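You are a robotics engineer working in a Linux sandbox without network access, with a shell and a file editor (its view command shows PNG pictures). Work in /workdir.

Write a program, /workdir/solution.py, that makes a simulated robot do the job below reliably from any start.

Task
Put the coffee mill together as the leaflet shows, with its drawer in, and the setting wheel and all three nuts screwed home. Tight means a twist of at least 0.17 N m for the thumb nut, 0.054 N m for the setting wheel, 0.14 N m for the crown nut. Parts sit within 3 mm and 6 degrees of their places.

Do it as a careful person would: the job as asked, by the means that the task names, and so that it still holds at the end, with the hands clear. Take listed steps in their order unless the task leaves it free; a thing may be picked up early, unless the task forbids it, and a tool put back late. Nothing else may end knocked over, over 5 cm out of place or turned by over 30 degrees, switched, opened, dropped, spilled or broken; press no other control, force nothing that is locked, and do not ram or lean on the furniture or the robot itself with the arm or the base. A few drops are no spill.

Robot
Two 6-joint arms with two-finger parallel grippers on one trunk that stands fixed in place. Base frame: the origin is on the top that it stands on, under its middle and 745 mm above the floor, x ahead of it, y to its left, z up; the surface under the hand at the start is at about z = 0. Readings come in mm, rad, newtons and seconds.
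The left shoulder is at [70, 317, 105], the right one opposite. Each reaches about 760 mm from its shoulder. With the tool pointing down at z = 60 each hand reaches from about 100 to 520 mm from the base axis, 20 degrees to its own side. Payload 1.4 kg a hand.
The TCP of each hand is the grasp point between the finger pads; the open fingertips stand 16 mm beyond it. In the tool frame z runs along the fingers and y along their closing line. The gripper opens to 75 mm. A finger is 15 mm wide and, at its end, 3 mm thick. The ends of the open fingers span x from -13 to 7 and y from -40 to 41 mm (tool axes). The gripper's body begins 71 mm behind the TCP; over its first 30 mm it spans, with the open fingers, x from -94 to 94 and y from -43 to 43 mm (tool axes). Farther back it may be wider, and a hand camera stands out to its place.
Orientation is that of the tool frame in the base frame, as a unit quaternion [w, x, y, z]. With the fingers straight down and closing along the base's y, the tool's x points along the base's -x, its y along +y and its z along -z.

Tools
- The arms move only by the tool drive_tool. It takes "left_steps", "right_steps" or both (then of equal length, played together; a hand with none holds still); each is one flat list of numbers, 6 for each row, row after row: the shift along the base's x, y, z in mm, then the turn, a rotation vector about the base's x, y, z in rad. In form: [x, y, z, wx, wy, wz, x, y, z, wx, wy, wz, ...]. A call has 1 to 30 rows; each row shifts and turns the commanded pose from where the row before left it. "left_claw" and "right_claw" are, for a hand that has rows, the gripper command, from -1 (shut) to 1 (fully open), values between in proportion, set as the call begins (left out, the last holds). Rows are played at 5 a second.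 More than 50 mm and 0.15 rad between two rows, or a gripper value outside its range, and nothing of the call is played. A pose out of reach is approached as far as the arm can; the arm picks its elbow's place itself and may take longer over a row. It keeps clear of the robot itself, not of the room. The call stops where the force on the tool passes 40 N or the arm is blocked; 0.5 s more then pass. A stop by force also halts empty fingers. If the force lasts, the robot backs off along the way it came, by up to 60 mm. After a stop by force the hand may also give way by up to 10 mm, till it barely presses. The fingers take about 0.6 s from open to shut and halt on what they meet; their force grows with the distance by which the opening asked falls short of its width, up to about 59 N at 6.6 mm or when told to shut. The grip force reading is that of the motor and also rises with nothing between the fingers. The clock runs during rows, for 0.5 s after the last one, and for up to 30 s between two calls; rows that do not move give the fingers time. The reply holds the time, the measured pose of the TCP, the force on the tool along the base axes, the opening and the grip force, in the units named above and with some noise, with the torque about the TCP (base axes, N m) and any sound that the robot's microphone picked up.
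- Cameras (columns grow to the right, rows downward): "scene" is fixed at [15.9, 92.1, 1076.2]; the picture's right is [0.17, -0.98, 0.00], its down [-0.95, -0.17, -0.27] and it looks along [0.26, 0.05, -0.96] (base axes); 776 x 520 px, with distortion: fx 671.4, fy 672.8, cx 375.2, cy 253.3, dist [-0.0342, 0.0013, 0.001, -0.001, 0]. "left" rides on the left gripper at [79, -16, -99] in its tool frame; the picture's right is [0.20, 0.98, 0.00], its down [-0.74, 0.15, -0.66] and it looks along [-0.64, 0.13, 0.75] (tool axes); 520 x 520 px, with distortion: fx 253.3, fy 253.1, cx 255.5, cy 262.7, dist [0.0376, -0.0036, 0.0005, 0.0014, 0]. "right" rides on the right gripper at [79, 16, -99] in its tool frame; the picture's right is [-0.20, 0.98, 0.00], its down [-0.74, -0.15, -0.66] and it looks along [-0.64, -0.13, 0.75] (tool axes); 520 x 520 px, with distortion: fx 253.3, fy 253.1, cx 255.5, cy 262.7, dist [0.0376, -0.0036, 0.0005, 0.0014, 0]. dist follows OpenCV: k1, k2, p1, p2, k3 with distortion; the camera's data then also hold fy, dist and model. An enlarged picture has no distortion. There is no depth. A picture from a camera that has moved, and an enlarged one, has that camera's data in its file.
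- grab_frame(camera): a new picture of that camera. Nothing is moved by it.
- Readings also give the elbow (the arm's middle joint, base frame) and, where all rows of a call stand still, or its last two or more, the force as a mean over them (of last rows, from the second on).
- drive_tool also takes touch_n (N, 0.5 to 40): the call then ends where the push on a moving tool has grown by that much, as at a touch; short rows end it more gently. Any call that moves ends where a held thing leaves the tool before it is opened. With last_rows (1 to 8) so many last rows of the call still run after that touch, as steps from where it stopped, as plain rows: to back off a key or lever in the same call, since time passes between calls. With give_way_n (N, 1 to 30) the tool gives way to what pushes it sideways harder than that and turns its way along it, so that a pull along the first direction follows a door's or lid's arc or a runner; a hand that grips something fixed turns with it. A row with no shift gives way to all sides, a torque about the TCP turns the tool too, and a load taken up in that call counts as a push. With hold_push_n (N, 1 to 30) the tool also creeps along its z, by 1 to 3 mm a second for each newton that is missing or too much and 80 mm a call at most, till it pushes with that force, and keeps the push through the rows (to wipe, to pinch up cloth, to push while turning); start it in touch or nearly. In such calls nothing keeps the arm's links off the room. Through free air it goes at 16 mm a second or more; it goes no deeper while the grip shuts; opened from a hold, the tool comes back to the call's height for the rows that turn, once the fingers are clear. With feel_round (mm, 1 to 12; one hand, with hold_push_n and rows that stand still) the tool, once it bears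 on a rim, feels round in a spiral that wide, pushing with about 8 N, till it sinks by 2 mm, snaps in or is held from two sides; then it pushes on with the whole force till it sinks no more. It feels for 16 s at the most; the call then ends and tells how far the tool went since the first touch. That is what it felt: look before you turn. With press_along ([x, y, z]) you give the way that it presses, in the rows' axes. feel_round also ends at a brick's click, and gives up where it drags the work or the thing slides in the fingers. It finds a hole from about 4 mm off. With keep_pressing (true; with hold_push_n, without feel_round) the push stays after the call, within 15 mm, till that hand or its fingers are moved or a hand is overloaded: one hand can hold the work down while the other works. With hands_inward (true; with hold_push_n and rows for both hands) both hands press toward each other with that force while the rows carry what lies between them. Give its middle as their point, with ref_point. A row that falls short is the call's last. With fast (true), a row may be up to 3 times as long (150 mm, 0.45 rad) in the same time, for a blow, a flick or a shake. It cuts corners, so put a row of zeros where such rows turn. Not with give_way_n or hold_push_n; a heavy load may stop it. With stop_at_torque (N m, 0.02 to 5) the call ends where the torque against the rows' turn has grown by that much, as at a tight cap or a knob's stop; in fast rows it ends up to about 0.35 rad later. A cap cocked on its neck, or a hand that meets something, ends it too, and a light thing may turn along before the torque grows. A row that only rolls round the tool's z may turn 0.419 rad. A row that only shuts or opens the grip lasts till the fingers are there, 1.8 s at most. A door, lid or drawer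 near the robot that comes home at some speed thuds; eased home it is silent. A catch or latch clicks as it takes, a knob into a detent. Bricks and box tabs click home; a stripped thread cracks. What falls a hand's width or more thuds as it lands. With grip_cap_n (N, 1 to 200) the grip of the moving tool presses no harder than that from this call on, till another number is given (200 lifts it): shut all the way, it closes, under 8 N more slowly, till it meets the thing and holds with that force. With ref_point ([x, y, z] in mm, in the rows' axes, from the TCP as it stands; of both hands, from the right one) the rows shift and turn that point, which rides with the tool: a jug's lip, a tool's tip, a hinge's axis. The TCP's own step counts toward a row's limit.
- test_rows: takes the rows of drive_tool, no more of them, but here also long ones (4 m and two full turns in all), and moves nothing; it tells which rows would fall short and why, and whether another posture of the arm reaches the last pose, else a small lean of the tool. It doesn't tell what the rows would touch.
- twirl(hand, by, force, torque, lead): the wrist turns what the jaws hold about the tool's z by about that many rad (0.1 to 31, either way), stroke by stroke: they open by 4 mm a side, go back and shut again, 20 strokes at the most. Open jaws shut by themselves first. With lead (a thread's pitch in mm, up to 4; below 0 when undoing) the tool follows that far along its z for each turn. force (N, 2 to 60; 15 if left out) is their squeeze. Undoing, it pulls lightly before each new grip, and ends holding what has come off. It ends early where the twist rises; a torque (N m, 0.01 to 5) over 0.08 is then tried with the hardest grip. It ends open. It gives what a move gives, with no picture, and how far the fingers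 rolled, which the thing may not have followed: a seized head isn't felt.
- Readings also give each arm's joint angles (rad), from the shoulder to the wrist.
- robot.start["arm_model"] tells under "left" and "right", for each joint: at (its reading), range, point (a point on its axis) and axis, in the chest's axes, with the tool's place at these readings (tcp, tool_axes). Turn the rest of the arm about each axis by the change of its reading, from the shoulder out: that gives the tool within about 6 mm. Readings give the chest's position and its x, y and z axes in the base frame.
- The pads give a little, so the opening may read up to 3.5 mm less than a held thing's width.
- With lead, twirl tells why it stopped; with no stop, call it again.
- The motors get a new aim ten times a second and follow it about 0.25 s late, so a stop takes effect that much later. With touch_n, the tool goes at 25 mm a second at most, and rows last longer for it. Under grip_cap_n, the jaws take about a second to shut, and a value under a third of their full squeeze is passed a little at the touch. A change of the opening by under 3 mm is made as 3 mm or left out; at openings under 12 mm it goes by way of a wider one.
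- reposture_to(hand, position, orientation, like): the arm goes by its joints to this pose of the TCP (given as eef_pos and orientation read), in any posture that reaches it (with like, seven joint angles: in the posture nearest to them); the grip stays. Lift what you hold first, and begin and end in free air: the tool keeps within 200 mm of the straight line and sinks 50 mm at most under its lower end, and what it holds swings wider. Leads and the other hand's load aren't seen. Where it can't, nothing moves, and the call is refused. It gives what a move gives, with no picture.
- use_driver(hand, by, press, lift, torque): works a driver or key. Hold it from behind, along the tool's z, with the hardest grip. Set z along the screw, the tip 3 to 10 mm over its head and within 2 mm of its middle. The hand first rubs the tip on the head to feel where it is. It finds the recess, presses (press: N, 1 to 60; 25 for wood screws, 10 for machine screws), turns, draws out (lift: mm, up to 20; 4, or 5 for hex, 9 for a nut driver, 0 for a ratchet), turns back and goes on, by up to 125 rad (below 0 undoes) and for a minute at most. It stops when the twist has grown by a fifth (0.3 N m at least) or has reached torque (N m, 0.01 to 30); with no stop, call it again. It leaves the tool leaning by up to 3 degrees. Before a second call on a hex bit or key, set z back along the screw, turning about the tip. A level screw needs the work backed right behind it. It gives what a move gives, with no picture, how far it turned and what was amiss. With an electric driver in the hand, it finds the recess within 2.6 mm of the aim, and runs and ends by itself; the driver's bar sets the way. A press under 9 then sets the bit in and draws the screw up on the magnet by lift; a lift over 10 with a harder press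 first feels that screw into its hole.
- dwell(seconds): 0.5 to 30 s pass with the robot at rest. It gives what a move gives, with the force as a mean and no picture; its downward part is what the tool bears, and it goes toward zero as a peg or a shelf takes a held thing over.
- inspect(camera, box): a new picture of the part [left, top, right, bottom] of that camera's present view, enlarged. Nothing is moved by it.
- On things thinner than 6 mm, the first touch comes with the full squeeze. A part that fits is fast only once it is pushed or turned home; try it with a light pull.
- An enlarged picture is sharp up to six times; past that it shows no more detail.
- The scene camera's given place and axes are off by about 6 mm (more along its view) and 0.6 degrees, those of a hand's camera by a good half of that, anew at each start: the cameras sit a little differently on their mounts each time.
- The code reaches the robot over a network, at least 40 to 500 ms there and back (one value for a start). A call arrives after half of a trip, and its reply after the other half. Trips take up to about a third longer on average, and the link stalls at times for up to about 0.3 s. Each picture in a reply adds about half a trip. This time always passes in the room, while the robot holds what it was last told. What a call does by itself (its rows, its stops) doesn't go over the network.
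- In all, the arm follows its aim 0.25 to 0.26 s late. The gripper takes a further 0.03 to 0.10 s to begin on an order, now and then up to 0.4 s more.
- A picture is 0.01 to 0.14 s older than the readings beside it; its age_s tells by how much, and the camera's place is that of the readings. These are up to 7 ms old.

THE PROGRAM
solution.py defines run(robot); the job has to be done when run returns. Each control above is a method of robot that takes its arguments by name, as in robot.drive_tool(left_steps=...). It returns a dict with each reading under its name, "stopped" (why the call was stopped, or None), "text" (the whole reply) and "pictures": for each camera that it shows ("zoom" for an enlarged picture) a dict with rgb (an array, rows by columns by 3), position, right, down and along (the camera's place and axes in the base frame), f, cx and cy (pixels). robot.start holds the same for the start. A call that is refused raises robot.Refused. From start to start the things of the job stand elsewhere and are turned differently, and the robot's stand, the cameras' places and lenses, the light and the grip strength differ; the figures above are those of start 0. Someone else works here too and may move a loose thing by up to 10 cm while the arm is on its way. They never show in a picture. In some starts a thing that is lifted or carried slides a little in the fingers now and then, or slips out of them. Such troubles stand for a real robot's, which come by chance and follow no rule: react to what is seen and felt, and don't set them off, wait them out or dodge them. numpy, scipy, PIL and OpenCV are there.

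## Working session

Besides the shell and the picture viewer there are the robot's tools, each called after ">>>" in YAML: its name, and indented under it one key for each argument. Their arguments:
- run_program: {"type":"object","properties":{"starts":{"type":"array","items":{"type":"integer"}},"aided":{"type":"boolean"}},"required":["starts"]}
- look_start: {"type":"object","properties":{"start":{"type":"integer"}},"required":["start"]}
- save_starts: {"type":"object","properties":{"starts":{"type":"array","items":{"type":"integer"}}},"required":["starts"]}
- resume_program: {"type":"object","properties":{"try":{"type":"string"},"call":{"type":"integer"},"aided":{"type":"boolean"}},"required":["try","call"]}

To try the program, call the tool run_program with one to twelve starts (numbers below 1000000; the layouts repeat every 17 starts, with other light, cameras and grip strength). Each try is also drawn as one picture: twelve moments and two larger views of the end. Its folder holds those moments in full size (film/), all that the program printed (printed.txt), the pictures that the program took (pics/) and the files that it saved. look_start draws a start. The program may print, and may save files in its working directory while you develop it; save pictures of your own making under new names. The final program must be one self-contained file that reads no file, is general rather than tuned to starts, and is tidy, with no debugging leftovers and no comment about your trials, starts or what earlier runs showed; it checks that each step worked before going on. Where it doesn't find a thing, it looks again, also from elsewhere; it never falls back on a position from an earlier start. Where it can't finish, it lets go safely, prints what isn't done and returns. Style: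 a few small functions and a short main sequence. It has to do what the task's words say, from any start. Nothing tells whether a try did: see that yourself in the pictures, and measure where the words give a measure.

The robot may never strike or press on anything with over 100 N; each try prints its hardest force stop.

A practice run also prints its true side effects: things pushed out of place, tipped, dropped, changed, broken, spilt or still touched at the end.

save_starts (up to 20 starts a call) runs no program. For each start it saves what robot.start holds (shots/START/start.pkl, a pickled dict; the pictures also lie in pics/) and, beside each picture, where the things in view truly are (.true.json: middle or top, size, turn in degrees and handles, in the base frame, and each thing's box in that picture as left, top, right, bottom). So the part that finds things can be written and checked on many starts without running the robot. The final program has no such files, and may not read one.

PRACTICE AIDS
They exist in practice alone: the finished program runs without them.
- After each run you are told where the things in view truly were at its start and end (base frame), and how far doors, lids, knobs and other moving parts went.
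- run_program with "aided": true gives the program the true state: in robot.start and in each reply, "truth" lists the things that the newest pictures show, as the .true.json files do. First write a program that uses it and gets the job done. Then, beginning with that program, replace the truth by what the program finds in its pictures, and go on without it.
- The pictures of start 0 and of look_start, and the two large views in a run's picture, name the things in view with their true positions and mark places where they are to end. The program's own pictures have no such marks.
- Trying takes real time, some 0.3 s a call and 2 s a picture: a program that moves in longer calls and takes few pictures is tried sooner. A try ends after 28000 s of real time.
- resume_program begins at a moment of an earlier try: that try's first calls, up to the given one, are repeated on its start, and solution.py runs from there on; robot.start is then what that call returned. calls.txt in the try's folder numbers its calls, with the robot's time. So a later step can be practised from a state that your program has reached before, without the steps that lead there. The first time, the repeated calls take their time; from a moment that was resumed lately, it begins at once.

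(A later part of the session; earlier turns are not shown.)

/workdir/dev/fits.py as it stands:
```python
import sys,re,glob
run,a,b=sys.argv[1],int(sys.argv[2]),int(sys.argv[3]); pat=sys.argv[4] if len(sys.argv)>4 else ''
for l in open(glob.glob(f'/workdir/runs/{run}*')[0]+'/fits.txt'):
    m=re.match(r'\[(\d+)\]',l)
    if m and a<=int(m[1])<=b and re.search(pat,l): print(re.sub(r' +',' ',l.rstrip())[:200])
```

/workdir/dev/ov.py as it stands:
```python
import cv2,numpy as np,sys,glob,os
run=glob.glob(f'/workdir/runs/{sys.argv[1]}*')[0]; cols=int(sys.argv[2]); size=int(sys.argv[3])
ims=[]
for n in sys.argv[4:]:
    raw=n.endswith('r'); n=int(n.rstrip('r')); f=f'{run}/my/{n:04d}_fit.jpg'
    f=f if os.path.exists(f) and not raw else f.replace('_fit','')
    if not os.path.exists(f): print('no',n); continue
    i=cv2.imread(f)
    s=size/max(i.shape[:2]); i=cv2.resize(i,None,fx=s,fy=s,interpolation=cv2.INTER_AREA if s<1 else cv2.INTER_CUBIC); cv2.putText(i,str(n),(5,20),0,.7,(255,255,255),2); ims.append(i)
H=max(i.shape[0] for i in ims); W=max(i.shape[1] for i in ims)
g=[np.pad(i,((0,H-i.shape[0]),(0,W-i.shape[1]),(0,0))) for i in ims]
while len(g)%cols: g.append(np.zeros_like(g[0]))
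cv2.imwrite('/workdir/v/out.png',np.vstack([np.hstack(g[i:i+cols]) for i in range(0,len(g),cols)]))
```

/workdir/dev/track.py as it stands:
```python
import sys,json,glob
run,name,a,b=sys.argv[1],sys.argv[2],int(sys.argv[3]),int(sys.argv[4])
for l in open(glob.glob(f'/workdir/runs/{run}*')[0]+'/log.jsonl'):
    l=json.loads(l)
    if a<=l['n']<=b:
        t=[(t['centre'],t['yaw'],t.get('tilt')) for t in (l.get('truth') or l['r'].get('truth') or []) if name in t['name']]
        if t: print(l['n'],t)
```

```bash
cd /workdir && python3 dev/fits.py 054_start156 410 730 "seen" | cut -c1-150; cat dev/calls.py
```

```text
[416] seen (-1.48,1.36,178.3) yaw 179.9 tilt 2.4 [-1.13 -0.41 69. ] [([1.6, 1.4, 178.0], 0.0, 2)]
[419] seen (-0.99,-0.06,167.5) yaw -179.6 tilt 0.2 [-1.21 -0.1 69. ] [([1.3, -0.6, 167.0], 0.0, 0)]
[422] seen (-0.94,-0.09,156.3) yaw -179.6 tilt 0.4 [-1.45 0.15 69. ] [([1.3, -0.6, 156.0], 0.0, 0)]
[425] seen (-1.01,0.07,146.0) yaw -179.9 tilt 0.4 [-1.48 0.06 69. ] [([1.4, 0.4, 146.0], 0.0, 0)]
[428] seen (-1.28,-0.07,136.9) yaw 179.9 tilt 0.5 [-1.26 -0.04 69. ] [([1.3, -0.6, 137.0], 0.0, 0)]
[431] seen (-1.86,0.76,132.8) yaw -179.8 tilt 0.1 [-1.28 0.04 69. ] [([0.4, 0.5, 133.0], 0.0, 1)]
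[434] seen (-0.99,0.25,126.0) yaw -179.6 tilt 0.3 [-1.16 -0.05 69. ] [([1.4, 0.4, 126.0], 0.0, 1)]
[437] seen (-0.93,0.33,126.1) yaw -179.7 tilt 1.4 [-1.1 -0.03 69. ] [([1.4, 0.4, 126.0], 0.0, 2)]
[441] seen (-0.92,0.42,126.1) yaw 179.8 tilt 1.9 [-1.23 0.04 69. ] [([1.4, 0.4, 126.0], 0.0, 2)]
[445] seen (-0.92,0.52,126.2) yaw -179.8 tilt 2.2 [-1.22 0.09 69. ] [([1.4, 0.4, 126.0], 0.0, 2)]
[448] seen (-0.86,0.29,122.0) yaw 179.6 tilt 1.1 [-1.09 0.09 69. ] [([1.4, 0.4, 122.0], -1.0, 1)]
[452] seen (-0.88,0.83,122.0) yaw -179.7 tilt 1.2 [-1.05 0.11 69. ] [([0.4, 0.5, 122.0], 0.0, 1)]
[456] seen (-0.88,1.04,122.0) yaw -179.6 tilt 0.8 [-1.06 0.23 69. ] [([0.4, 0.5, 122.0], 0.0, 1)]
[460] seen (-0.82,0.74,122.0) yaw -179.9 tilt 0.4 [-0.99 0.12 69. ] [([0.4, 0.5, 122.0], 0.0, 1)]
[465] seen (-0.90,0.08,122.0) yaw 179.9 tilt 0.3 [-1.12 0.18 69. ] [([0.4, 0.5, 122.0], 0.0, 0)]
[469] seen (-0.79,0.07,122.0) yaw 179.9 tilt 0.5 [-1.14 0.11 69. ] [([1.4, 0.4, 122.0], 0.0, 1)]
[473] seen (-0.84,0.28,122.0) yaw 179.8 tilt 1.0 [-1.01 0.06 69. ] [([1.4, 0.4, 122.0], -1.0, 1)]
[477] seen (-0.86,0.92,122.0) yaw -179.8 tilt 1.1 [-1. 0.14 69. ] [([1.4, 0.4, 122.0], 0.0, 1)]
[482] seen (-0.84,-0.10,122.0) yaw 179.9 tilt 0.0 [-0.98 0.08 69. ] [([1.3, -0.6, 122.0], 0.0, 0)]
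[486] seen (-0.83,0.81,122.0) yaw -179.8 tilt 0.6 [-0.95 0.05 69. ] [([0.4, 0.5, 122.0], 0.0, 0)]
[490] seen (-0.82,0.03,122.0) yaw 179.8 tilt 0.3 [-0.99 0.07 69. ] [([0.3, -0.4, 122.0], -1.0, 0)]
[494] seen (-0.79,0.03,122.0) yaw 179.6 tilt 0.1 [-1.02 -0.01 69. ] [([0.4, -0.4, 122.0], -1.0, 0)]
[499] seen (-0.89,-0.23,122.1) yaw 179.9 tilt 0.1 [-0.79 -0.02 69. ] [([0.4, -0.4, 122.0], -1.0, 0)]
[503] seen (-0.81,0.78,122.1) yaw -179.8 tilt 0.5 [-0.94 0.04 69. ] [([0.6, 0.5, 122.0], -1.0, 1)]
[518] seen (-5.87,0.38,180.9) yaw 179.5 tilt 0.1 [-0.94 0.04 69. ] [([-3.5, 0.2, 181.0], -1.0, 0)]
[521] seen (-0.87,0.46,168.2) yaw -179.6 tilt 1.0 [-0.94 0.04 69. ] [([1.6, 0.4, 168.0], 0.0, 1)]
[524] seen (-0.99,0.38,157.1) yaw -179.5 tilt 1.0 [-0.94 0.04 69. ] [([1.6, 0.4, 157.0], 0.0, 1)]
[527] seen (-0.90,0.15,150.4) yaw -179.8 tilt 1.1 [-0.94 0.04 69. ] [([0.6, 0.5, 150.0], -1.0, 1)]
[532] seen (0.65,-0.14,149.1) yaw 179.9 tilt 0.2 [-0.94 0.04 69. ] [([2.4, -0.8, 149.0], -1.0, 1)]
[535] seen (2.06,-0.96,146.7) yaw 179.8 tilt 1.6 [-0.94 0.04 69. ] [([3.4, -1.0, 147.0], -1.0, 2)]
[538] seen (2.45,-1.79,145.9) yaw 179.7 tilt 1.8 [-0.94 0.04 69. ] [([4.2, -2.1, 146.0], -1.0, 2)]
[541] seen (-5.04,2.01,138.4) yaw -179.4 tilt 0.9 [-0.94 0.04 69. ] [([-2.4, 1.1, 140.0], -1.0, 2)]
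[544] seen (-2.52,1.04,135.2) yaw 180.0 tilt 1.4 [-0.94 0.04 69. ] [([-0.4, 0.7, 135.0], -1.0, 1)]
[547] seen (-2.58,1.03,125.4) yaw 180.0 tilt 0.9 [-0.94 0.04 69. ] [([-0.4, 0.7, 126.0], -1.0, 1)]
[550] seen (-1.46,0.98,121.4) yaw 179.8 tilt 0.5 [-0.94 0.04 69. ] [([0.6, 0.5, 122.0], -1.0, 1)]
[554] seen (-1.09,1.08,121.4) yaw -179.9 tilt 1.4 [-0.94 0.04 69. ] [([0.6, 0.5, 122.0], -1.0, 2)]
[558] seen (-0.72,1.15,121.9) yaw -180.0 tilt 0.5 [-0.94 0.04 69. ] [([1.6, 0.4, 122.0], -1.0, 1)]
[562] seen (-0.76,0.39,121.9) yaw -179.9 tilt 0.5 [-0.94 0.04 69. ] [([1.6, 0.4, 122.0], -1.0, 1)]
[567] seen (-0.75,0.01,121.7) yaw 180.0 tilt 0.1 [-0.94 0.04 69. ] [([1.4, -0.6, 122.0], -1.0, 1)]
[571] seen (-1.01,0.22,121.8) yaw -179.8 tilt 0.7 [-0.94 0.04 69. ] [([1.4, -0.6, 122.0], -1.0, 1)]
[575] seen (-1.15,0.79,121.6) yaw 179.8 tilt 1.5 [-0.94 0.04 69. ] [([1.4, -0.6, 122.0], -1.0, 2)]
[579] seen (-0.83,1.17,121.8) yaw -179.7 tilt 1.2 [-0.94 0.04 69. ] [([0.6, 0.5, 122.0], 0.0, 2)]
[584] seen (-0.61,0.07,121.8) yaw 179.6 tilt 0.3 [-0.94 0.04 69. ] [([0.4, -0.4, 122.0], -1.0, 1)]
[588] seen (-0.85,1.18,121.7) yaw -179.9 tilt 0.5 [-0.94 0.04 69. ] [([0.6, 0.5, 122.0], 0.0, 0)]
[592] seen (-1.31,0.73,121.5) yaw 179.4 tilt 0.3 [-0.94 0.04 69. ] [([0.4, -0.4, 122.0], -1.0, 0)]
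[640] seen (-1.18,0.54,176.7) yaw -179.9 tilt 1.5 [-0.94 0.04 69. ] [([-0.4, 0.7, 177.0], 1.0, 2)]
[645] seen (-4.92,0.88,166.5) yaw -179.4 tilt 1.2 [-0.94 0.04 69. ] [([-1.7, -1.1, 168.0], 0.0, 0)]
[648] seen (-1.24,0.25,167.1) yaw 179.6 tilt 0.9 [-0.94 0.04 69. ] [([3.4, -1.0, 168.0], 0.0, 1)]
[651] seen (-1.96,-0.31,157.9) yaw 179.5 tilt 0.7 [-0.94 0.04 69. ] [([3.4, -1.0, 159.0], 0.0, 1)]
[654] seen (-0.61,0.07,147.0) yaw 180.0 tilt 0.9 [-0.94 0.04 69. ] [([3.4, -1.0, 148.0], 0.0, 1)]
[657] seen (0.30,0.92,137.7) yaw 179.9 tilt 0.8 [-0.94 0.04 69. ] [([3.5, 0.0, 139.0], 0.0, 1)]
[660] seen (0.88,0.36,137.5) yaw -179.6 tilt 0.8 [-0.94 0.04 69. ] [([3.5, 0.0, 139.0], 0.0, 1)]
[682] seen (-3.41,1.70,174.3) yaw -179.7 tilt 0.7 [-0.94 0.04 69. ] [([-2.2, 2.0, 175.0], 1.0, 1)]
[687] seen (-2.26,-0.12,166.5) yaw 179.8 tilt 0.9 [-0.94 0.04 69. ] [([-0.6, -0.3, 167.0], 0.0, 1)]
[690] seen (-0.10,1.02,166.8) yaw 179.9 tilt 0.4 [-0.94 0.04 69. ] [([1.6, 0.4, 168.0], 0.0, 1)]
[694] seen (-0.89,-0.34,166.9) yaw 179.8 tilt 0.3 [-0.94 0.04 69. ] [([0.2, -1.4, 169.0], 0.0, 1)]
[697] seen (-1.43,-0.72,157.6) yaw 179.8 tilt 0.8 [-0.94 0.04 69. ] [([-0.8, -1.3, 159.0], 0.0, 1)]
[700] seen (-1.10,-0.22,147.2) yaw -180.0 tilt 1.6 [-0.94 0.04 69. ] [([0.2, -1.4, 149.0], 0.0, 1)]
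[703] seen (-2.06,0.52,137.8) yaw -179.6 tilt 1.4 [-0.94 0.04 69. ] [([-0.6, -0.3, 139.0], 0.0, 1)]
[706] seen (-1.08,0.55,133.4) yaw -179.8 tilt 0.8 [-0.94 0.04 69. ] [([0.6, 0.5, 134.0], 0.0, 1)]
[709] seen (-0.71,-0.55,125.9) yaw 179.7 tilt 0.6 [-0.94 0.04 69. ] [([0.4, -0.4, 126.0], 0.0, 2)]
[712] seen (-0.79,-0.33,122.3) yaw -179.9 tilt 1.0 [-0.94 0.04 69. ] [([0.4, -0.4, 122.0], 0.0, 2)]
[716] seen (-1.18,-0.26,118.1) yaw -179.8 tilt 1.4 [-0.94 0.04 69. ] [([0.4, -0.4, 118.0], 0.0, 2)]
import sys,json,glob,numpy as np
run,a,b=sys.argv[1],int(sys.argv[2]),int(sys.argv[3])
for l in open(glob.glob(f'/workdir/runs/{run}*')[0]+'/log.jsonl'):
    l=json.loads(l)
    if a<=l['n']<=b and 'time' in l['r']:
        r=l['r']; k=l['args']; hs=[h for h in ('left','right') if h+'_steps' in k or k.get('hand')==h] or ['left']
        for h in hs:
            rows=np.array(k.get(h+'_steps',[0]*6)).reshape(-1,6); s=rows.sum(0)
            print(l['n'],f"t{r['time']:.0f}",h[0],len(rows),s[:3].round(1),np.degrees(s[3:]).round(0),{x:round(y,2) for x,y in k.items() if 'steps' not in x and not isinstance(y,(list,str))} or '','p',r[h+'_eef_pos'],'F',r[h+'_force'],'T',r[h+'_wrist_torque'],'w',r[h+'_grip_width'],r[h+'_grip_force'],(r['stopped'] or '')[:40])
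```

```bash
cd /workdir && python3 dev/calls.py 054_start156 417 503 | cut -c1-170; python3 dev/track.py 054_start156 "mill box" 417 503 | awk 'NR%4==1'
```

```text
417 t737 l 3 [ -2.3  -0.5 -11.1] [-1. -2.  0.]  p [250.4, 106.7, 182.3] F [1.5, -1.0, 0.1] T [0.06, 0.0, 0.05] w 19.6 57.2 
420 t740 l 2 [ -0.2   0.  -10.5] [ 0. -0. -0.]  p [250.5, 106.4, 171.2] F [0.7, -0.8, 0.2] T [0.04, 0.04, 0.01] w 19.6 57.0 
423 t742 l 2 [ -0.1   0.2 -10.5] [ 0. -0. -0.]  p [249.9, 106.4, 160.8] F [1.0, -1.0, 0.9] T [0.02, 0.04, -0.02] w 19.6 56.9 
426 t745 l 1 [-0.2  0.1 -9.1] [ 0. -0. -0.]  p [250.4, 107.0, 151.7] F [0.4, -1.0, -0.2] T [0.03, 0.02, 0.0] w 19.6 57.3 
429 t747 l 1 [ 0.  -0.7 -4.9] [ 0. -0.  0.]  p [250.1, 106.7, 147.7] F [1.4, -0.2, 0.9] T [0.05, -0.03, -0.01] w 19.6 57.4 
432 t750 l 1 [-0.3 -1.1 -7.5] [ 0. -0. -0.]  p [249.3, 105.4, 140.7] F [1.0, -1.0, 2.8] T [0.01, 0.06, 0.0] w 19.6 57.2 
435 t752 l 1 [-0.1 -0.6 -8. ] [-0.  0. -0.]  p [249.0, 105.5, 140.5] F [0.5, 1.0, 6.0] T [0.05, 0.07, -0.02] w 19.6 56.9 
438 t757 l 8 [-0. -0. -2.] [-0.  0.  0.]  p [249.7, 106.3, 140.5] F [-1.4, 0.9, 5.6] T [0.09, 0.01, 0.04] w 19.6 56.4 
439 t759 l 8 [-0.  0. -0.] [-0.  0. -0.]  p [249.2, 105.7, 140.5] F [0.0, 0.5, 6.4] T [0.08, 0.1, -0.01] w 19.6 56.8 
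442 t763 l 8 [-0. -0. -2.] [-0.  0.  0.]  p [249.4, 105.8, 140.4] F [-0.3, 1.4, 8.5] T [0.12, 0.07, 0.02] w 19.6 57.2 
443 t765 l 8 [-0.  0. -0.] [-0.  0. -0.]  p [249.1, 105.5, 140.4] F [-0.2, 1.6, 8.2] T [0.06, 0.09, -0.02] w 19.6 57.4 
446 t770 l 9 [ 0.1 -0.8 -0.1] [ 1.  1. -0.]  p [249.7, 105.8, 136.3] F [-0.8, -0.8, 7.0] T [0.23, 0.06, 0.0] w 19.6 57.8 
449 t774 l 8 [-0. -0. -2.] [-0.  0. -0.]  p [250.0, 106.0, 136.1] F [-2.7, 2.9, 3.6] T [-0.28, -0.09, 0.01] w 19.6 56.6 
450 t776 l 8 [-0. -0. -0.] [ 0. -0.  0.]  p [250.3, 105.9, 136.6] F [0.4, 0.0, 6.7] T [0.25, 0.05, 0.1] w 19.6 56.5 
453 t780 l 8 [-0. -0. -2.] [-0.  0.  0.]  p [250.3, 105.7, 136.4] F [-2.1, 1.1, 8.1] T [0.06, 0.04, 0.03] w 19.6 57.0 
454 t782 l 8 [-0.  0. -0.] [-0.  0. -0.]  p [249.8, 105.1, 136.2] F [1.1, 0.3, 8.5] T [0.35, 0.08, 0.01] w 19.6 56.7 
457 t786 l 8 [-0. -0. -2.] [-0.  0.  0.]  p [249.8, 105.1, 136.0] F [-0.2, -0.2, 9.3] T [0.32, 0.08, 0.04] w 19.6 56.9 
458 t789 l 8 [-0.  0. -0.] [-0.  0. -0.]  p [249.7, 105.1, 135.8] F [0.1, 3.8, 9.4] T [-0.25, 0.07, -0.02] w 19.6 57.2 
461 t793 l 11 [-0.3 -0.6 -0. ] [-0.  0. -0.]  p [249.5, 105.3, 135.9] F [0.1, 1.1, 9.5] T [-0.03, 0.03, 0.0] w 19.6 56.7 
462 t796 l 11 [-0.1 -0.7 -0.1] [-1.  1. -0.]  p [249.5, 105.1, 135.8] F [-0.1, -0.1, 11.6] T [0.33, 0.03, 0.02] w 19.6 57.1 
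463 t799 l 11 [-0.1 -0.6 -0. ] [-0.  0. -0.]  p [249.7, 105.3, 135.7] F [0.5, 0.2, 10.1] T [0.27, 0.09, -0.01] w 19.6 56.6 
466 t804 l 11 [-0. -0. -2.] [-0.  0. -0.]  p [249.4, 104.8, 135.2] F [-1.2, 3.5, 8.0] T [-0.17, 0.05, 0.0] w 19.6 57.3 
467 t807 l 11 [-0.  0. -0.] [-0.  0.  0.]  p [249.1, 104.5, 135.1] F [-2.2, 6.3, 7.4] T [-0.39, -0.08, -0.01] w 19.6 56.7 
470 t812 l 11 [-0.  0. -0.] [-0.  0. -0.]  p [249.3, 104.5, 135.0] F [-2.0, 5.4, 7.0] T [-0.4, -0.03, -0.09] w 19.6 56.8 
471 t815 l 11 [-0.  0. -0.] [-0. -0. -0.]  p [249.8, 104.7, 135.1] F [-2.9, 4.2, 7.3] T [-0.16, -0.08, 0.0] w 19.6 57.2 
474 t819 l 11 [-0.  0. -0.] [-0.  0. -0.]  p [249.4, 104.3, 134.8] F [-3.4, 4.8, 7.2] T [-0.3, -0.11, 0.0] w 19.6 56.9 
475 t822 l 11 [-0.  0. -0.] [0. 0. 0.]  p [250.7, 104.9, 134.9] F [-1.2, 1.4, 8.8] T [0.32, 0.07, 0.1] w 19.6 57.3 
478 t827 l 11 [-0.7 -0.4 -0. ] [-0.  1. -0.]  p [249.5, 104.3, 134.9] F [0.3, -0.1, 10.8] T [0.29, 0.03, 0.02] w 19.6 57.4 
479 t830 l 11 [ 0.1 -0.1  0. ] [-0. -0. -0.]  p [249.4, 104.1, 134.8] F [0.5, 0.7, 11.2] T [0.29, 0.05, 0.01] w 19.6 56.9 
480 t833 l 11 [0.1 0.  0. ] [ 0. -0.  0.]  p [249.8, 104.5, 134.9] F [0.6, 0.7, 11.4] T [0.3, 0.08, 0.03] w 19.6 56.9 
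483 t837 l 11 [-0.  0. -0.] [0. 0. 0.]  p [250.8, 104.6, 134.6] F [-0.4, 0.2, 10.5] T [0.37, 0.03, 0.06] w 19.6 57.5 
484 t840 l 11 [-0.  0. -0.] [-0.  0. -0.]  p [250.3, 104.0, 134.5] F [1.4, 1.5, 9.7] T [0.27, 0.14, -0.01] w 19.6 56.6 
487 t845 l 12 [-0.  0. -0.] [-0.  0. -0.]  p [250.5, 103.8, 134.4] F [0.8, 1.1, 10.4] T [0.3, 0.12, 0.02] w 19.6 56.7 
488 t848 l 12 [-0.  0. -0.] [-0.  0. -0.]  p [249.3, 103.5, 134.1] F [-0.7, 5.4, 7.2] T [-0.27, 0.0, -0.02] w 19.6 56.8 
491 t853 l 12 [-0.  0. -0.] [-0.  0. -0.]  p [249.6, 103.4, 134.1] F [0.6, 1.5, 10.1] T [0.19, 0.07, -0.03] w 19.6 56.8 
492 t856 l 12 [-0.  0. -0.] [-0.  0. -0.]  p [248.7, 103.1, 134.1] F [-2.1, 6.1, 6.9] T [-0.39, -0.08, 0.0] w 19.6 56.8 
495 t861 l 11 [ 0.7 -0.6  0. ] [0. 0. 0.]  p [249.3, 103.0, 134.6] F [-0.1, 2.0, 9.2] T [-0.22, -0.01, 0.03] w 19.6 56.8 
496 t864 l 11 [ 0.3 -0.6  0. ] [-1. -0. -0.]  p [249.3, 103.0, 134.1] F [-0.3, 1.0, 10.5] T [0.29, 0.06, 0.02] w 19.6 56.7 
497 t867 l 11 [ 0.3 -0.6  0. ] [-0. -0. -0.]  p [249.1, 102.9, 134.2] F [-0.5, 0.8, 10.2] T [0.31, 0.08, 0.01] w 19.6 57.1 
500 t872 l 12 [-0.  0. -0.] [-0.  0. -0.]  p [249.1, 102.8, 133.8] F [-1.8, 6.6, 9.2] T [-0.43, -0.03, -0.1] w 19.8 57.1 
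501 t875 l 12 [-0.  0. -0.] [-0. -0. -0.]  p [250.8, 103.4, 133.8] F [-2.7, 1.5, 8.3] T [0.31, 0.03, 0.07] w 19.8 57.0 
417 [([244.0, 106.0, 69.0], -81.0, 0)]
421 [([244.0, 106.0, 69.0], -81.0, 0)]
425 [([244.0, 106.0, 69.0], -81.0, 0)]
429 [([244.0, 106.0, 69.0], -81.0, 0)]
433 [([244.0, 106.0, 69.0], -81.0, 0)]
437 [([244.0, 106.0, 69.0], -81.0, 0)]
441 [([244.0, 106.0, 69.0], -81.0, 0)]
445 [([244.0, 106.0, 69.0], -81.0, 0)]
449 [([244.0, 106.0, 69.0], -81.0, 0)]
453 [([244.0, 105.0, 69.0], -81.0, 0)]
457 [([244.0, 105.0, 69.0], -81.0, 0)]
461 [([244.0, 105.0, 69.0], -81.0, 0)]
465 [([244.0, 105.0, 69.0], -81.0, 0)]
469 [([244.0, 105.0, 69.0], -81.0, 0)]
473 [([244.0, 105.0, 69.0], -81.0, 0)]
477 [([245.0, 105.0, 69.0], -81.0, 0)]
481 [([245.0, 105.0, 69.0], -81.0, 0)]
485 [([245.0, 104.0, 69.0], -81.0, 0)]
489 [([245.0, 104.0, 69.0], -81.0, 0)]
493 [([244.0, 103.0, 69.0], -80.0, 0)]
497 [([244.0, 103.0, 69.0], -80.0, 0)]
501 [([244.0, 103.0, 69.0], -80.0, 0)]
```

```bash
cd /workdir && python3 dev/fits.py 054_start156 430 470 "fit_mill" | cut -c1-200;  python3 dev/ov.py 054_start156 2 600 451 452 459 460
```

```text
[431] fit fit_mill [430, 431] bridge 0.85/490 [ 0. 0. -0. 0. -0.1 0. ] - 0.78/1108 [ 0.5 -0.1 0.1 0.2 0.1 -0.2] spindle 0.80/189 [ 0.5 -0.2 0.4 -0. 0. 0.2] [ 0. 0. -0.] [ 0.1 -0. -0.1]
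[434] fit fit_mill [433, 434] bridge 0.83/452 [ 0.2 -0. -0.1 0.1 -0.3 0.2] - 0.75/1223 [-0.2 -0.2 -0.3 0.2 0.1 -0.1] spindle 0.84/177 [-0.1 -0.3 -0.1 0.1 -0. 0.2] [-0. -0. 0.] [ 0. 0. -0.]
[437] fit fit_mill [436, 437] bridge 0.82/460 [ 0.1 -0. -0. -0. -0.1 0. ] - 0.76/1203 [ 0.3 -0.2 -0.4 0.1 0.2 -0. ] spindle 0.83/180 [ 0.4 -0.1 -0.2 0. 0.1 0.1] [-0. -0. -0.] [-0. 0. -0.1]
[441] fit fit_mill [440, 441] bridge 0.84/450 [-0. -0. -0. 0. -0. -0.] - 0.76/1208 [ 0.2 -0.4 -0.1 0.2 0.2 0. ] spindle 0.83/180 [ 0.2 -0.3 0.2 0. 0.1 -0.4] [ 0. -0. -0.] [0. 0. 0.]
[445] fit fit_mill [444, 445] bridge 0.83/456 [ 0. 0. 0. -0. 0.1 0. ] - 0.76/1184 [-0.1 -0.4 -0.1 0.1 0.2 -0.1] spindle 0.82/186 [-0. -0.3 0.2 0.1 -0. 0. ] [ 0. -0. 0.] [ 0. 0. -0.1]
[448] fit fit_mill [447, 448] bridge 0.84/444 [ 0. -0.1 -0.1 -0.2 -0.2 -0. ] - 0.76/1231 [-0. 0. 0. 0.1 0.2 0.4] spindle 0.83/178 [-0.1 -0.2 0.3 -0.1 0.2 0. ] [ 0. -0. -0.] [-0. -0. 0.2]
[452] fit fit_mill [451, 452] bridge 0.85/443 [ 0. 0.1 0.1 0.2 0. -0. ] - 0.75/1228 [ 0.2 -0. -0.4 0.1 0.2 -0.2] spindle 0.84/172 [ 0.1 -0. 0. 0. 0.1 0.2] [-0. -0. -0.] [-0. 0. -0.]
[456] fit fit_mill [455, 456] bridge 0.84/439 [-0. 0. 0.2 0.3 0.1 0. ] - 0.75/1233 [-0.1 -0.1 -0.2 0.1 0.2 -0. ] spindle 0.86/177 [-0.1 -0.1 0.2 0. 0.1 0.4] [-0. -0. 0.] [ 0. -0. -0.1]
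[460] fit fit_mill [459, 460] bridge 0.85/447 [-0. 0. 0.1 0.6 0. 0. ] - 0.76/1240 [ 0.4 -0.3 -0.2 0.2 0.2 -0.1] spindle 0.83/172 [ 0.1 -0.4 0. 0. 0.1 -0. ] [ 0. -0. 0.] [ 0. -0.1 -0. ]
[465] fit fit_mill [464, 465] bridge 0.84/445 [-0. 0. 0.1 -0.3 -0.2 -0. ] - 0.75/1253 [-0.2 -0.5 -0. 0.1 0.2 0.2] spindle 0.82/170 [-0.1 -0.2 0.3 -0. 0. 0. ] [ 0. -0. -0.] [-0.1 0. 0.1]
[469] fit fit_mill [468, 469] bridge 0.84/445 [0. 0.1 0.3 1.3 0.2 0.1] - 0.76/1223 [-0. -0.3 -0.3 0.1 0.3 -0.2] spindle 0.81/170 [ 0. -0.2 -0. 0. 0. -0.2] [ 0. -0. 0.] [ 0. 0.1 -0.1]
```

View /workdir/v/out.png

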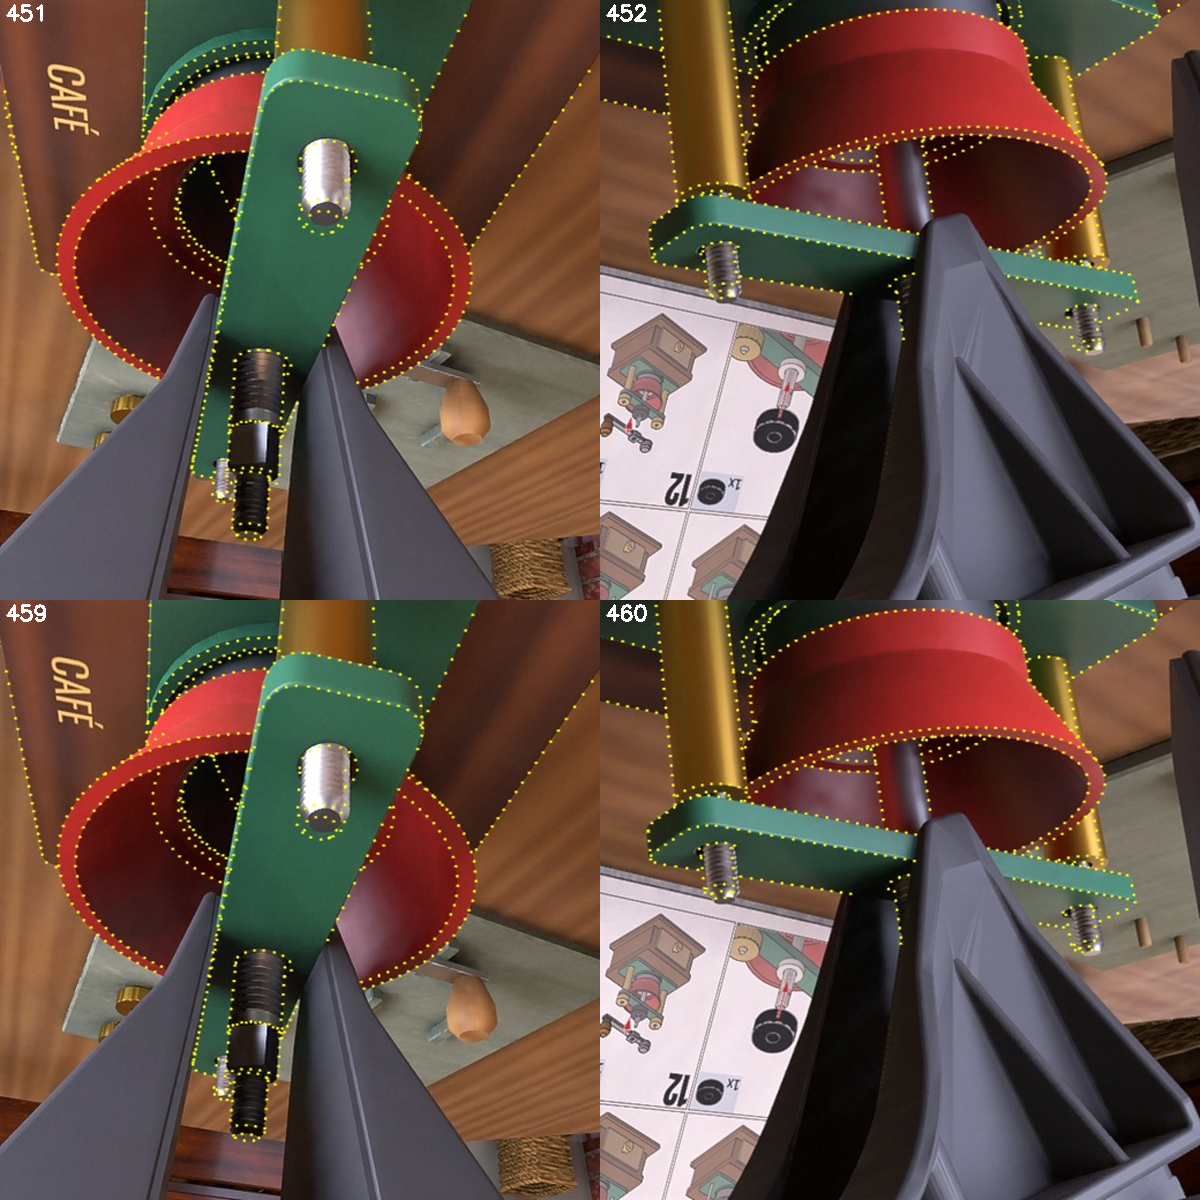

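```bash
cd /workdir && for r in runs/051* runs/053* runs/054*; do python3 - <<E
import re
txt=open('$r/out.txt').read()
marks=[(int(m[1]),m[2]) for m in re.finditer(r'\[(\d+) t=\d+\] == (.*) cpu',txt)]+[(10**9,'')]
F=open('$r/fits.txt').read()
fits=[(int(m[1]),*map(float,m.groups()[1:5]),m[6]) for m in re.finditer(r'\[(\d+)\]\s+seen \(([-\d.]+),([-\d.]+),([\d.]+)\) yaw ([-\d.]+) (.*)',F)]
last=[(a,b) for (a,n),(b,_) in zip(marks,marks[1:]) if n=='bridge']
if last:
    a,b=last[-1]; f=[x for x in fits if a<=x[0]<b and x[3]<128]
    took=re.findall(r'took (\w+)',txt[txt.index('== bridge'):])[:1]
    sits=re.findall(r'sits True \[([^\]]*)\] (.*)',txt[txt.index('== bridge'):])[:1]
    if f: print('$r'[5:],took,' '.join(f'({x[1]:.1f},{x[2]:.1f},{x[3]:.0f})' for x in f[-5:]),'yaw',round(f[-1][4]),re.sub(r' +',' ',f[-1][5])[8:],'| sits',sits and sits[0][0].split()[:2])
E
done
```

```text
051_start138 ['left'] (-0.8,0.4,125) (-0.6,0.6,122) (0.7,-0.2,126) (0.3,-0.1,118) yaw 0  [-0.13 0.42 69. ] [([0.3, -0.4, 118.0], 0.0, 1)] | sits ['0.3', '-0.2']
051_start140 ['left'] (-0.9,0.3,126) (-0.6,0.3,126) (-0.3,-0.7,119) yaw 0  [ 0.49 -0.43 69. ] [([0.4, -0.4, 119.0], 0.0, 1)] | sits ['-0.2', '-0.8']
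051_start142 ['left'] (-0.6,0.4,126) (-0.5,0.5,121) (0.1,-0.3,126) (0.2,-0.2,126) (-0.2,-0.1,119) yaw 0  [-0.5 0.49 69. ] [([-0.3, 0.5, 119.0], 0.0, 1)] | sits ['0.', '0.']
051_start143 ['left'] (-0.1,0.1,122) (0.3,0.1,121) (0.4,0.1,122) (0.2,0.1,121) (0.1,-0.0,119) yaw 0  [-0.09 -0.2 69. ] [([-0.7, 0.7, 119.0], 1.0, 1)] | sits ['-0.', '-0.']
051_start144 ['left'] (0.1,-0.1,126) (0.4,-0.1,126) (0.2,-0.7,118) yaw 0  [-0.12 -0.69 69. ] [([-0.9, -0.5, 118.0], 0.0, 0)] | sits ['0.4', '-0.8']
051_start145 ['left'] (-0.8,-0.3,126) (-0.7,-0.3,118) yaw -180  [-0.72 -0.51 69. ] [([-1.0, -0.5, 118.0], 0.0, 1)] | sits ['-0.8', '-0.1']
051_start146 ['left'] (-0.8,0.3,126) (-0.5,0.6,119) yaw 0  [-0.17 0.1 69. ] [([0.8, 0.5, 119.0], 0.0, 0)] | sits ['-0.3', '0.8']
053_start148 ['left'] (-0.6,1.0,127) (-0.6,0.8,122) (0.1,0.1,122) (0.1,0.1,122) (-0.1,0.2,119) yaw 0  [-0.32 0.64 69. ] [([1.0, 0.5, 119.0], -1.0, 1)] | sits ['-0.2', '0.4']
053_start151 ['right'] (-0.1,0.5,122) (0.5,0.8,122) (0.5,0.7,122) (-0.8,0.7,123) (0.1,0.6,118) yaw 180  [-0.01 0.94 69. ] [([-0.2, 0.0, 118.0], 179.0, 1)] | sits ['-0.4', '0.8']
053_start152 ['left'] (-0.6,0.1,126) (-0.7,0.1,122) (-0.1,-0.1,122) (-0.0,-0.1,122) (-0.2,0.0,118) yaw 0  [ 0.22 0.18 69. ] [([-0.0, -1.4, 118.0], 0.0, 0)] | sits ['-0.3', '0.']
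053_start154 ['right'] (-1.0,-0.7,125) (-0.7,-0.3,118) yaw 0  [-0.46 -0.28 69. ] [([-0.4, -0.3, 118.0], 0.0, 0)] | sits ['-0.7', '-0.3']
054_start155 ['left'] (-0.3,0.6,126) (0.1,0.6,126) (0.9,0.7,126) (0.9,0.7,126) (0.8,-0.5,118) yaw 0  [ 0.06 0.02 69. ] [([1.3, -0.6, 118.0], 0.0, 1)] | sits ['0.3', '-0.5']
054_start156 ['left'] (-0.7,-0.6,126) (-0.8,-0.3,122) (-1.2,-0.3,118) yaw -180  [-0.94 0.04 69. ] [([0.4, -0.4, 118.0], 0.0, 2)] | sits ['-1.', '-0.']
054_start157 ['left'] (-1.3,0.6,126) (-0.8,0.7,118) yaw 0  [-1.4 0.54 69. ] [([-0.4, 0.7, 118.0], 0.0, 1)] | sits ['-0.8', '0.7']
054_start159 ['left'] (-0.1,0.4,125) (-0.2,0.4,118) yaw -180  [-0.25 0.54 69. ] [([0.7, -0.5, 118.0], 0.0, 1)] | sits ['0.1', '0.2']
054_start161 ['left'] (-0.5,0.0,126) (-0.5,0.3,126) (-0.6,0.6,126) (-0.7,0.3,126) (-0.7,-0.1,118) yaw -180  [-1.43 0.45 69. ] [([1.0, -0.5, 118.0], 0.0, 1)] | sits ['-0.8', '0.1']
054_start162 ['left'] (-0.2,-0.3,122) (-0.2,0.5,120) (-0.7,0.7,123) (-0.5,-0.4,121) (0.3,-0.1,118) yaw 0  [-0.6 0.27 69. ] [([0.0, 0.5, 118.0], 0.0, 179)] | sits ['0.4', '-0.1']
054_start163 ['left'] (-0.5,-0.2,126) (-0.5,-0.1,122) (1.0,-0.1,118) yaw 0  [ 0.63 -0.93 69. ] [([1.0, -0.5, 118.0], 0.0, 1)] | sits ['0.2', '-0.3']
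054_start165 ['left'] (-0.1,-0.6,126) (0.2,-0.4,122) (0.1,-0.5,118) yaw 0  [ 0.81 -0.74 69. ] [([0.0, -0.5, 118.0], -1.0, 1)] | sits ['0.1', '-0.5']
054_start166 ['right'] (-0.5,-0.4,125) (-0.4,-0.5,122) (-0.6,-0.6,118) yaw 0  [-0.27 -0.69 69. ] [([0.0, 0.5, 118.0], 0.0, 1)] | sits ['-0.7', '-0.5']
```

```bash
cd /workdir && python3 dev/track.py 054_start156 "spindle" 495 730 | awk '{k=$2$3$4$5$6; if(k!=p) print; p=k}' | head -30; python3 dev/calls.py 054_start156 503 520 | cut -c1-170;  python3 dev/track.py 054_start156 "bridge" 500 520 | awk '{k=$2$3$4$5$6; if(k!=p) print; p=k}'
```

```text
495 [([253.0, 104.0, 111.0], -142.0, 0)]
504 [([251.0, 103.0, 118.0], -143.0, 4)]
505 [([255.0, 78.0, 112.0], -143.0, 33)]
525 [([253.0, 83.0, 110.0], -145.0, 40)]
528 [([253.0, 83.0, 110.0], -146.0, 40)]
529 [([254.0, 84.0, 109.0], -147.0, 41)]
530 [([254.0, 84.0, 109.0], -146.0, 42)]
533 [([253.0, 84.0, 109.0], -146.0, 42)]
534 [([253.0, 84.0, 109.0], -146.0, 43)]
539 [([252.0, 80.0, 106.0], -152.0, 51)]
542 [([251.0, 80.0, 105.0], -153.0, 52)]
545 [([249.0, 80.0, 105.0], -155.0, 52)]
548 [([248.0, 81.0, 105.0], -156.0, 52)]
549 [([248.0, 81.0, 105.0], -157.0, 52)]
551 [([248.0, 81.0, 105.0], -158.0, 52)]
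563 [([248.0, 80.0, 105.0], -158.0, 52)]
573 [([248.0, 79.0, 105.0], -158.0, 52)]
590 [([248.0, 78.0, 105.0], -158.0, 52)]
594 [([246.0, 77.0, 105.0], -158.0, 52)]
714 [([245.0, 77.0, 105.0], -159.0, 52)]
504 t878 l 6 [ 0.9  0.6 56.9] [ 0. -0. -0.]  p [250.0, 102.4, 174.3] F [-2.5, 1.4, -3.5] T [0.03, -0.01, 0.02] w 19.8 57.4 
505 t880 l 2 [ 0.4  0.4 40. ] [ 0. -0. -0.]  p [249.6, 102.0, 215.0] F [-1.6, 1.5, -3.8] T [0.01, -0.09, -0.01] w 19.8 56.7 
506 t881 r 2 [ 0.3 -0.8 39.9] [ 0. -0.  0.]  p [157.4, -54.5, 231.9] F [-0.7, -2.2, -3.7] T [0.07, -0.01, -0.01] w 74.5 0.0 
507 t886 l 22 [ 24.9 320.6 -34.9] [  3.  -0. 111.]  p [275.0, 419.5, 181.8] F [3.6, 0.0, 1.9] T [0.02, 0.04, 0.05] w 19.8 56.7 
508 t889 r 11 [ 65.   82.6 -27.1] [-13.   8.  10.] {'right_claw': 1.0} p [221.1, 30.2, 203.7] F [1.4, 3.4, 2.5] T [-0.04, 0.04, -0.04] w 74.5 0.1 
512 t920 r 27 [  48.1 -449.2  -28.5] [  1.  -4. -95.] {'right_claw': 1.0} p [270.7, -421.0, 177.2] F [1.5, 0.5, 1.7] T [0.03, 0.05, -0.06] w 74.5 0.0 
513 t925 l 22 [ -23.  -312.3   14.2] [  -2.   -1. -110.]  p [250.5, 108.5, 193.7] F [1.3, -0.7, 1.5] T [0.06, 0.02, 0.02] w 19.8 57.3 
514 t932 r 29 [-114.6  367.1   16.3] [ 3. -8. 85.] {'right_claw': 1.0} p [155.4, -53.3, 193.6] F [-0.1, 0.9, 0.6] T [-0.05, 0.0, 0.0] w 74.5 0.1 
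519 t937 l 3 [  0.2  -5.1 -13.8] [-0.  0.  0.]  p [251.4, 103.8, 181.0] F [2.1, -2.5, 1.6] T [0.07, 0.03, 0.06] w 19.8 57.3 
500 [([253.0, 104.0, 125.0], -81.0, 0)]
501 [([253.0, 104.0, 125.0], -81.0, 1)]
504 [([252.0, 102.0, 165.0], -81.0, 2)]
505 [([252.0, 102.0, 206.0], -81.0, 2)]
507 [([277.0, 416.0, 173.0], 29.0, 2)]
508 [([276.0, 416.0, 172.0], 29.0, 2)]
513 [([252.0, 108.0, 184.0], -81.0, 0)]
519 [([253.0, 103.0, 171.0], -80.0, 1)]
```

```bash
cd /workdir && python3 dev/track.py 054_start158 "hopper" 340 630 | awk '{k=$2$3$4$5$6; if(k!=p) print; p=k}' | head; python3 dev/fits.py 054_start158 404 460 "fit_mill|seen" | cut -c1-170; python3 dev/ov.py 054_start158 2 550 427 428 430 431
```

```text
340 [([232.0, 108.0, 110.0], -30.0, 0)]
342 [([233.0, 107.0, 100.0], -30.0, 0)]
345 [([234.0, 107.0, 97.0], -30.0, 0)]
392 [([233.0, 106.0, 97.0], -29.0, 0)]
429 [([233.0, 105.0, 103.0], -28.0, 15)]
432 [([232.0, 105.0, 100.0], -29.0, 7)]
[412] fit fit_mill [411, 412] pillar 0.90/98 [-0.2 0. 0.2 -0.2 -0.1 -0.2] - 0.72/1756 [ 1.2 0.1 -0.7 0.1 -0.6 -0.1] [-0. 0. 0.] [ 0.1 -0.4 -0. ]
[412] seen (47.48,-0.26,156.1) yaw 90.0 tilt 0.8 [([49.0, -1.5, 155.6], -82.0, 1), ([-50.0, 0.5, 66.6], -52.0, 0)]
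[415] fit fit_mill [414, 415] pillar 0.94/211 [ 0.4 -0.4 -0.5 0.1 0.2 -0.6] - 0.62/788 [ 0.5 -0.1 -1. 0. -0.3 -0.1] [-0. 0. -0.] [-0.1 0.3 -0. ]
[415] seen (51.40,-2.08,141.9) yaw 89.4 tilt 0.5 [([52.0, -2.5, 141.6], -83.0, 1), ([-50.0, 0.5, 66.6], -52.0, 0)]
[419] fit fit_mill [418, 419] pillar 0.91/213 [ 0.1 -0.1 -0.2 0.2 0. -0.6] - 0.61/801 [ 0.3 0.1 -0.8 0.1 -0.2 0. ] [-0. 0. -0.] [0.1 0.2 0.1]
[419] seen (50.30,0.13,143.7) yaw 88.9 tilt 0.2 [([51.0, 0.5, 143.6], -82.0, 0), ([-50.0, 0.5, 66.6], -52.0, 0)]
[422] fit fit_mill [421, 422] pillar 0.90/208 [-0.3 0.3 0.2 -0. 0.1 -0.5] - 0.62/813 [ 0.6 -0.3 -1. 0.1 -0. 0.2] [-0. -0. -0.] [-0. 0.2 0.2]
[422] seen (49.22,0.51,131.5) yaw 88.3 tilt 0.2 [([50.0, 0.5, 132.6], -82.0, 0), ([-50.0, 0.5, 66.6], -52.0, 0)]
[425] fit fit_mill [424, 425] pillar 0.90/207 [ 0. -0. -0.1 0.1 0.1 -0.3] - 0.65/848 [ 0.1 -0.2 -0.3 -0. 0. 0.2] [ 0. -0. -0.] [-0.1 0.2 0.2]
[425] seen (49.04,0.31,123.6) yaw 87.6 tilt 0.2 [([49.0, 0.5, 124.6], -82.0, 0), ([-50.0, 0.5, 66.6], -52.0, 0)]
[428] fit fit_mill [427, 428] pillar 0.89/206 [-0. -0. 0.2 -0.1 -0. -0.4] - 0.67/859 [-0.5 -0.4 -0.2 -0.2 0.4 0.4] [ 0. -0. -0.] [-0.2 0.3 0.3]
[428] seen (49.16,0.37,120.2) yaw 86.7 tilt 0.7 [([49.0, 0.5, 121.6], -82.0, 1), ([-50.0, 0.5, 66.6], -52.0, 0)]
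[431] fit fit_mill [430, 431] pillar 0.89/185 [-0.6 0.8 0.9 -0.1 -0.2 -0.6] - 0.43/1077 [ 0.4 0.2 -0.5 0.1 0.4 0.2] [-0. -0. -0.] [ 0.2 -0.3 0.1]
[450] fit fit_mill [449, 450] pillar 0.91/97 [-0.2 -0.1 -0. -0.1 0.1 -0.1] - 0.65/1819 [-0.3 -0.4 0.9 -0.3 -0.1 0. ] [0. 0. 0.] [-0.1 0. 0.1]
[450] seen (46.59,0.57,148.4) yaw 89.6 tilt 0.5 [([46.0, 1.5, 148.6], -80.0, 1), ([-50.0, 0.5, 66.6], -53.0, 0)]
[456] fit fit_mill [455, 456] pillar 0.94/210 [ 0.4 -0.4 -0.4 0.1 0. -0.6] - 0.41/816 [ 1.4 0.1 -0.5 -0.2 -0. -0.5] [-0. 0. 0.] [ 0. 0.1 -0.3]
```

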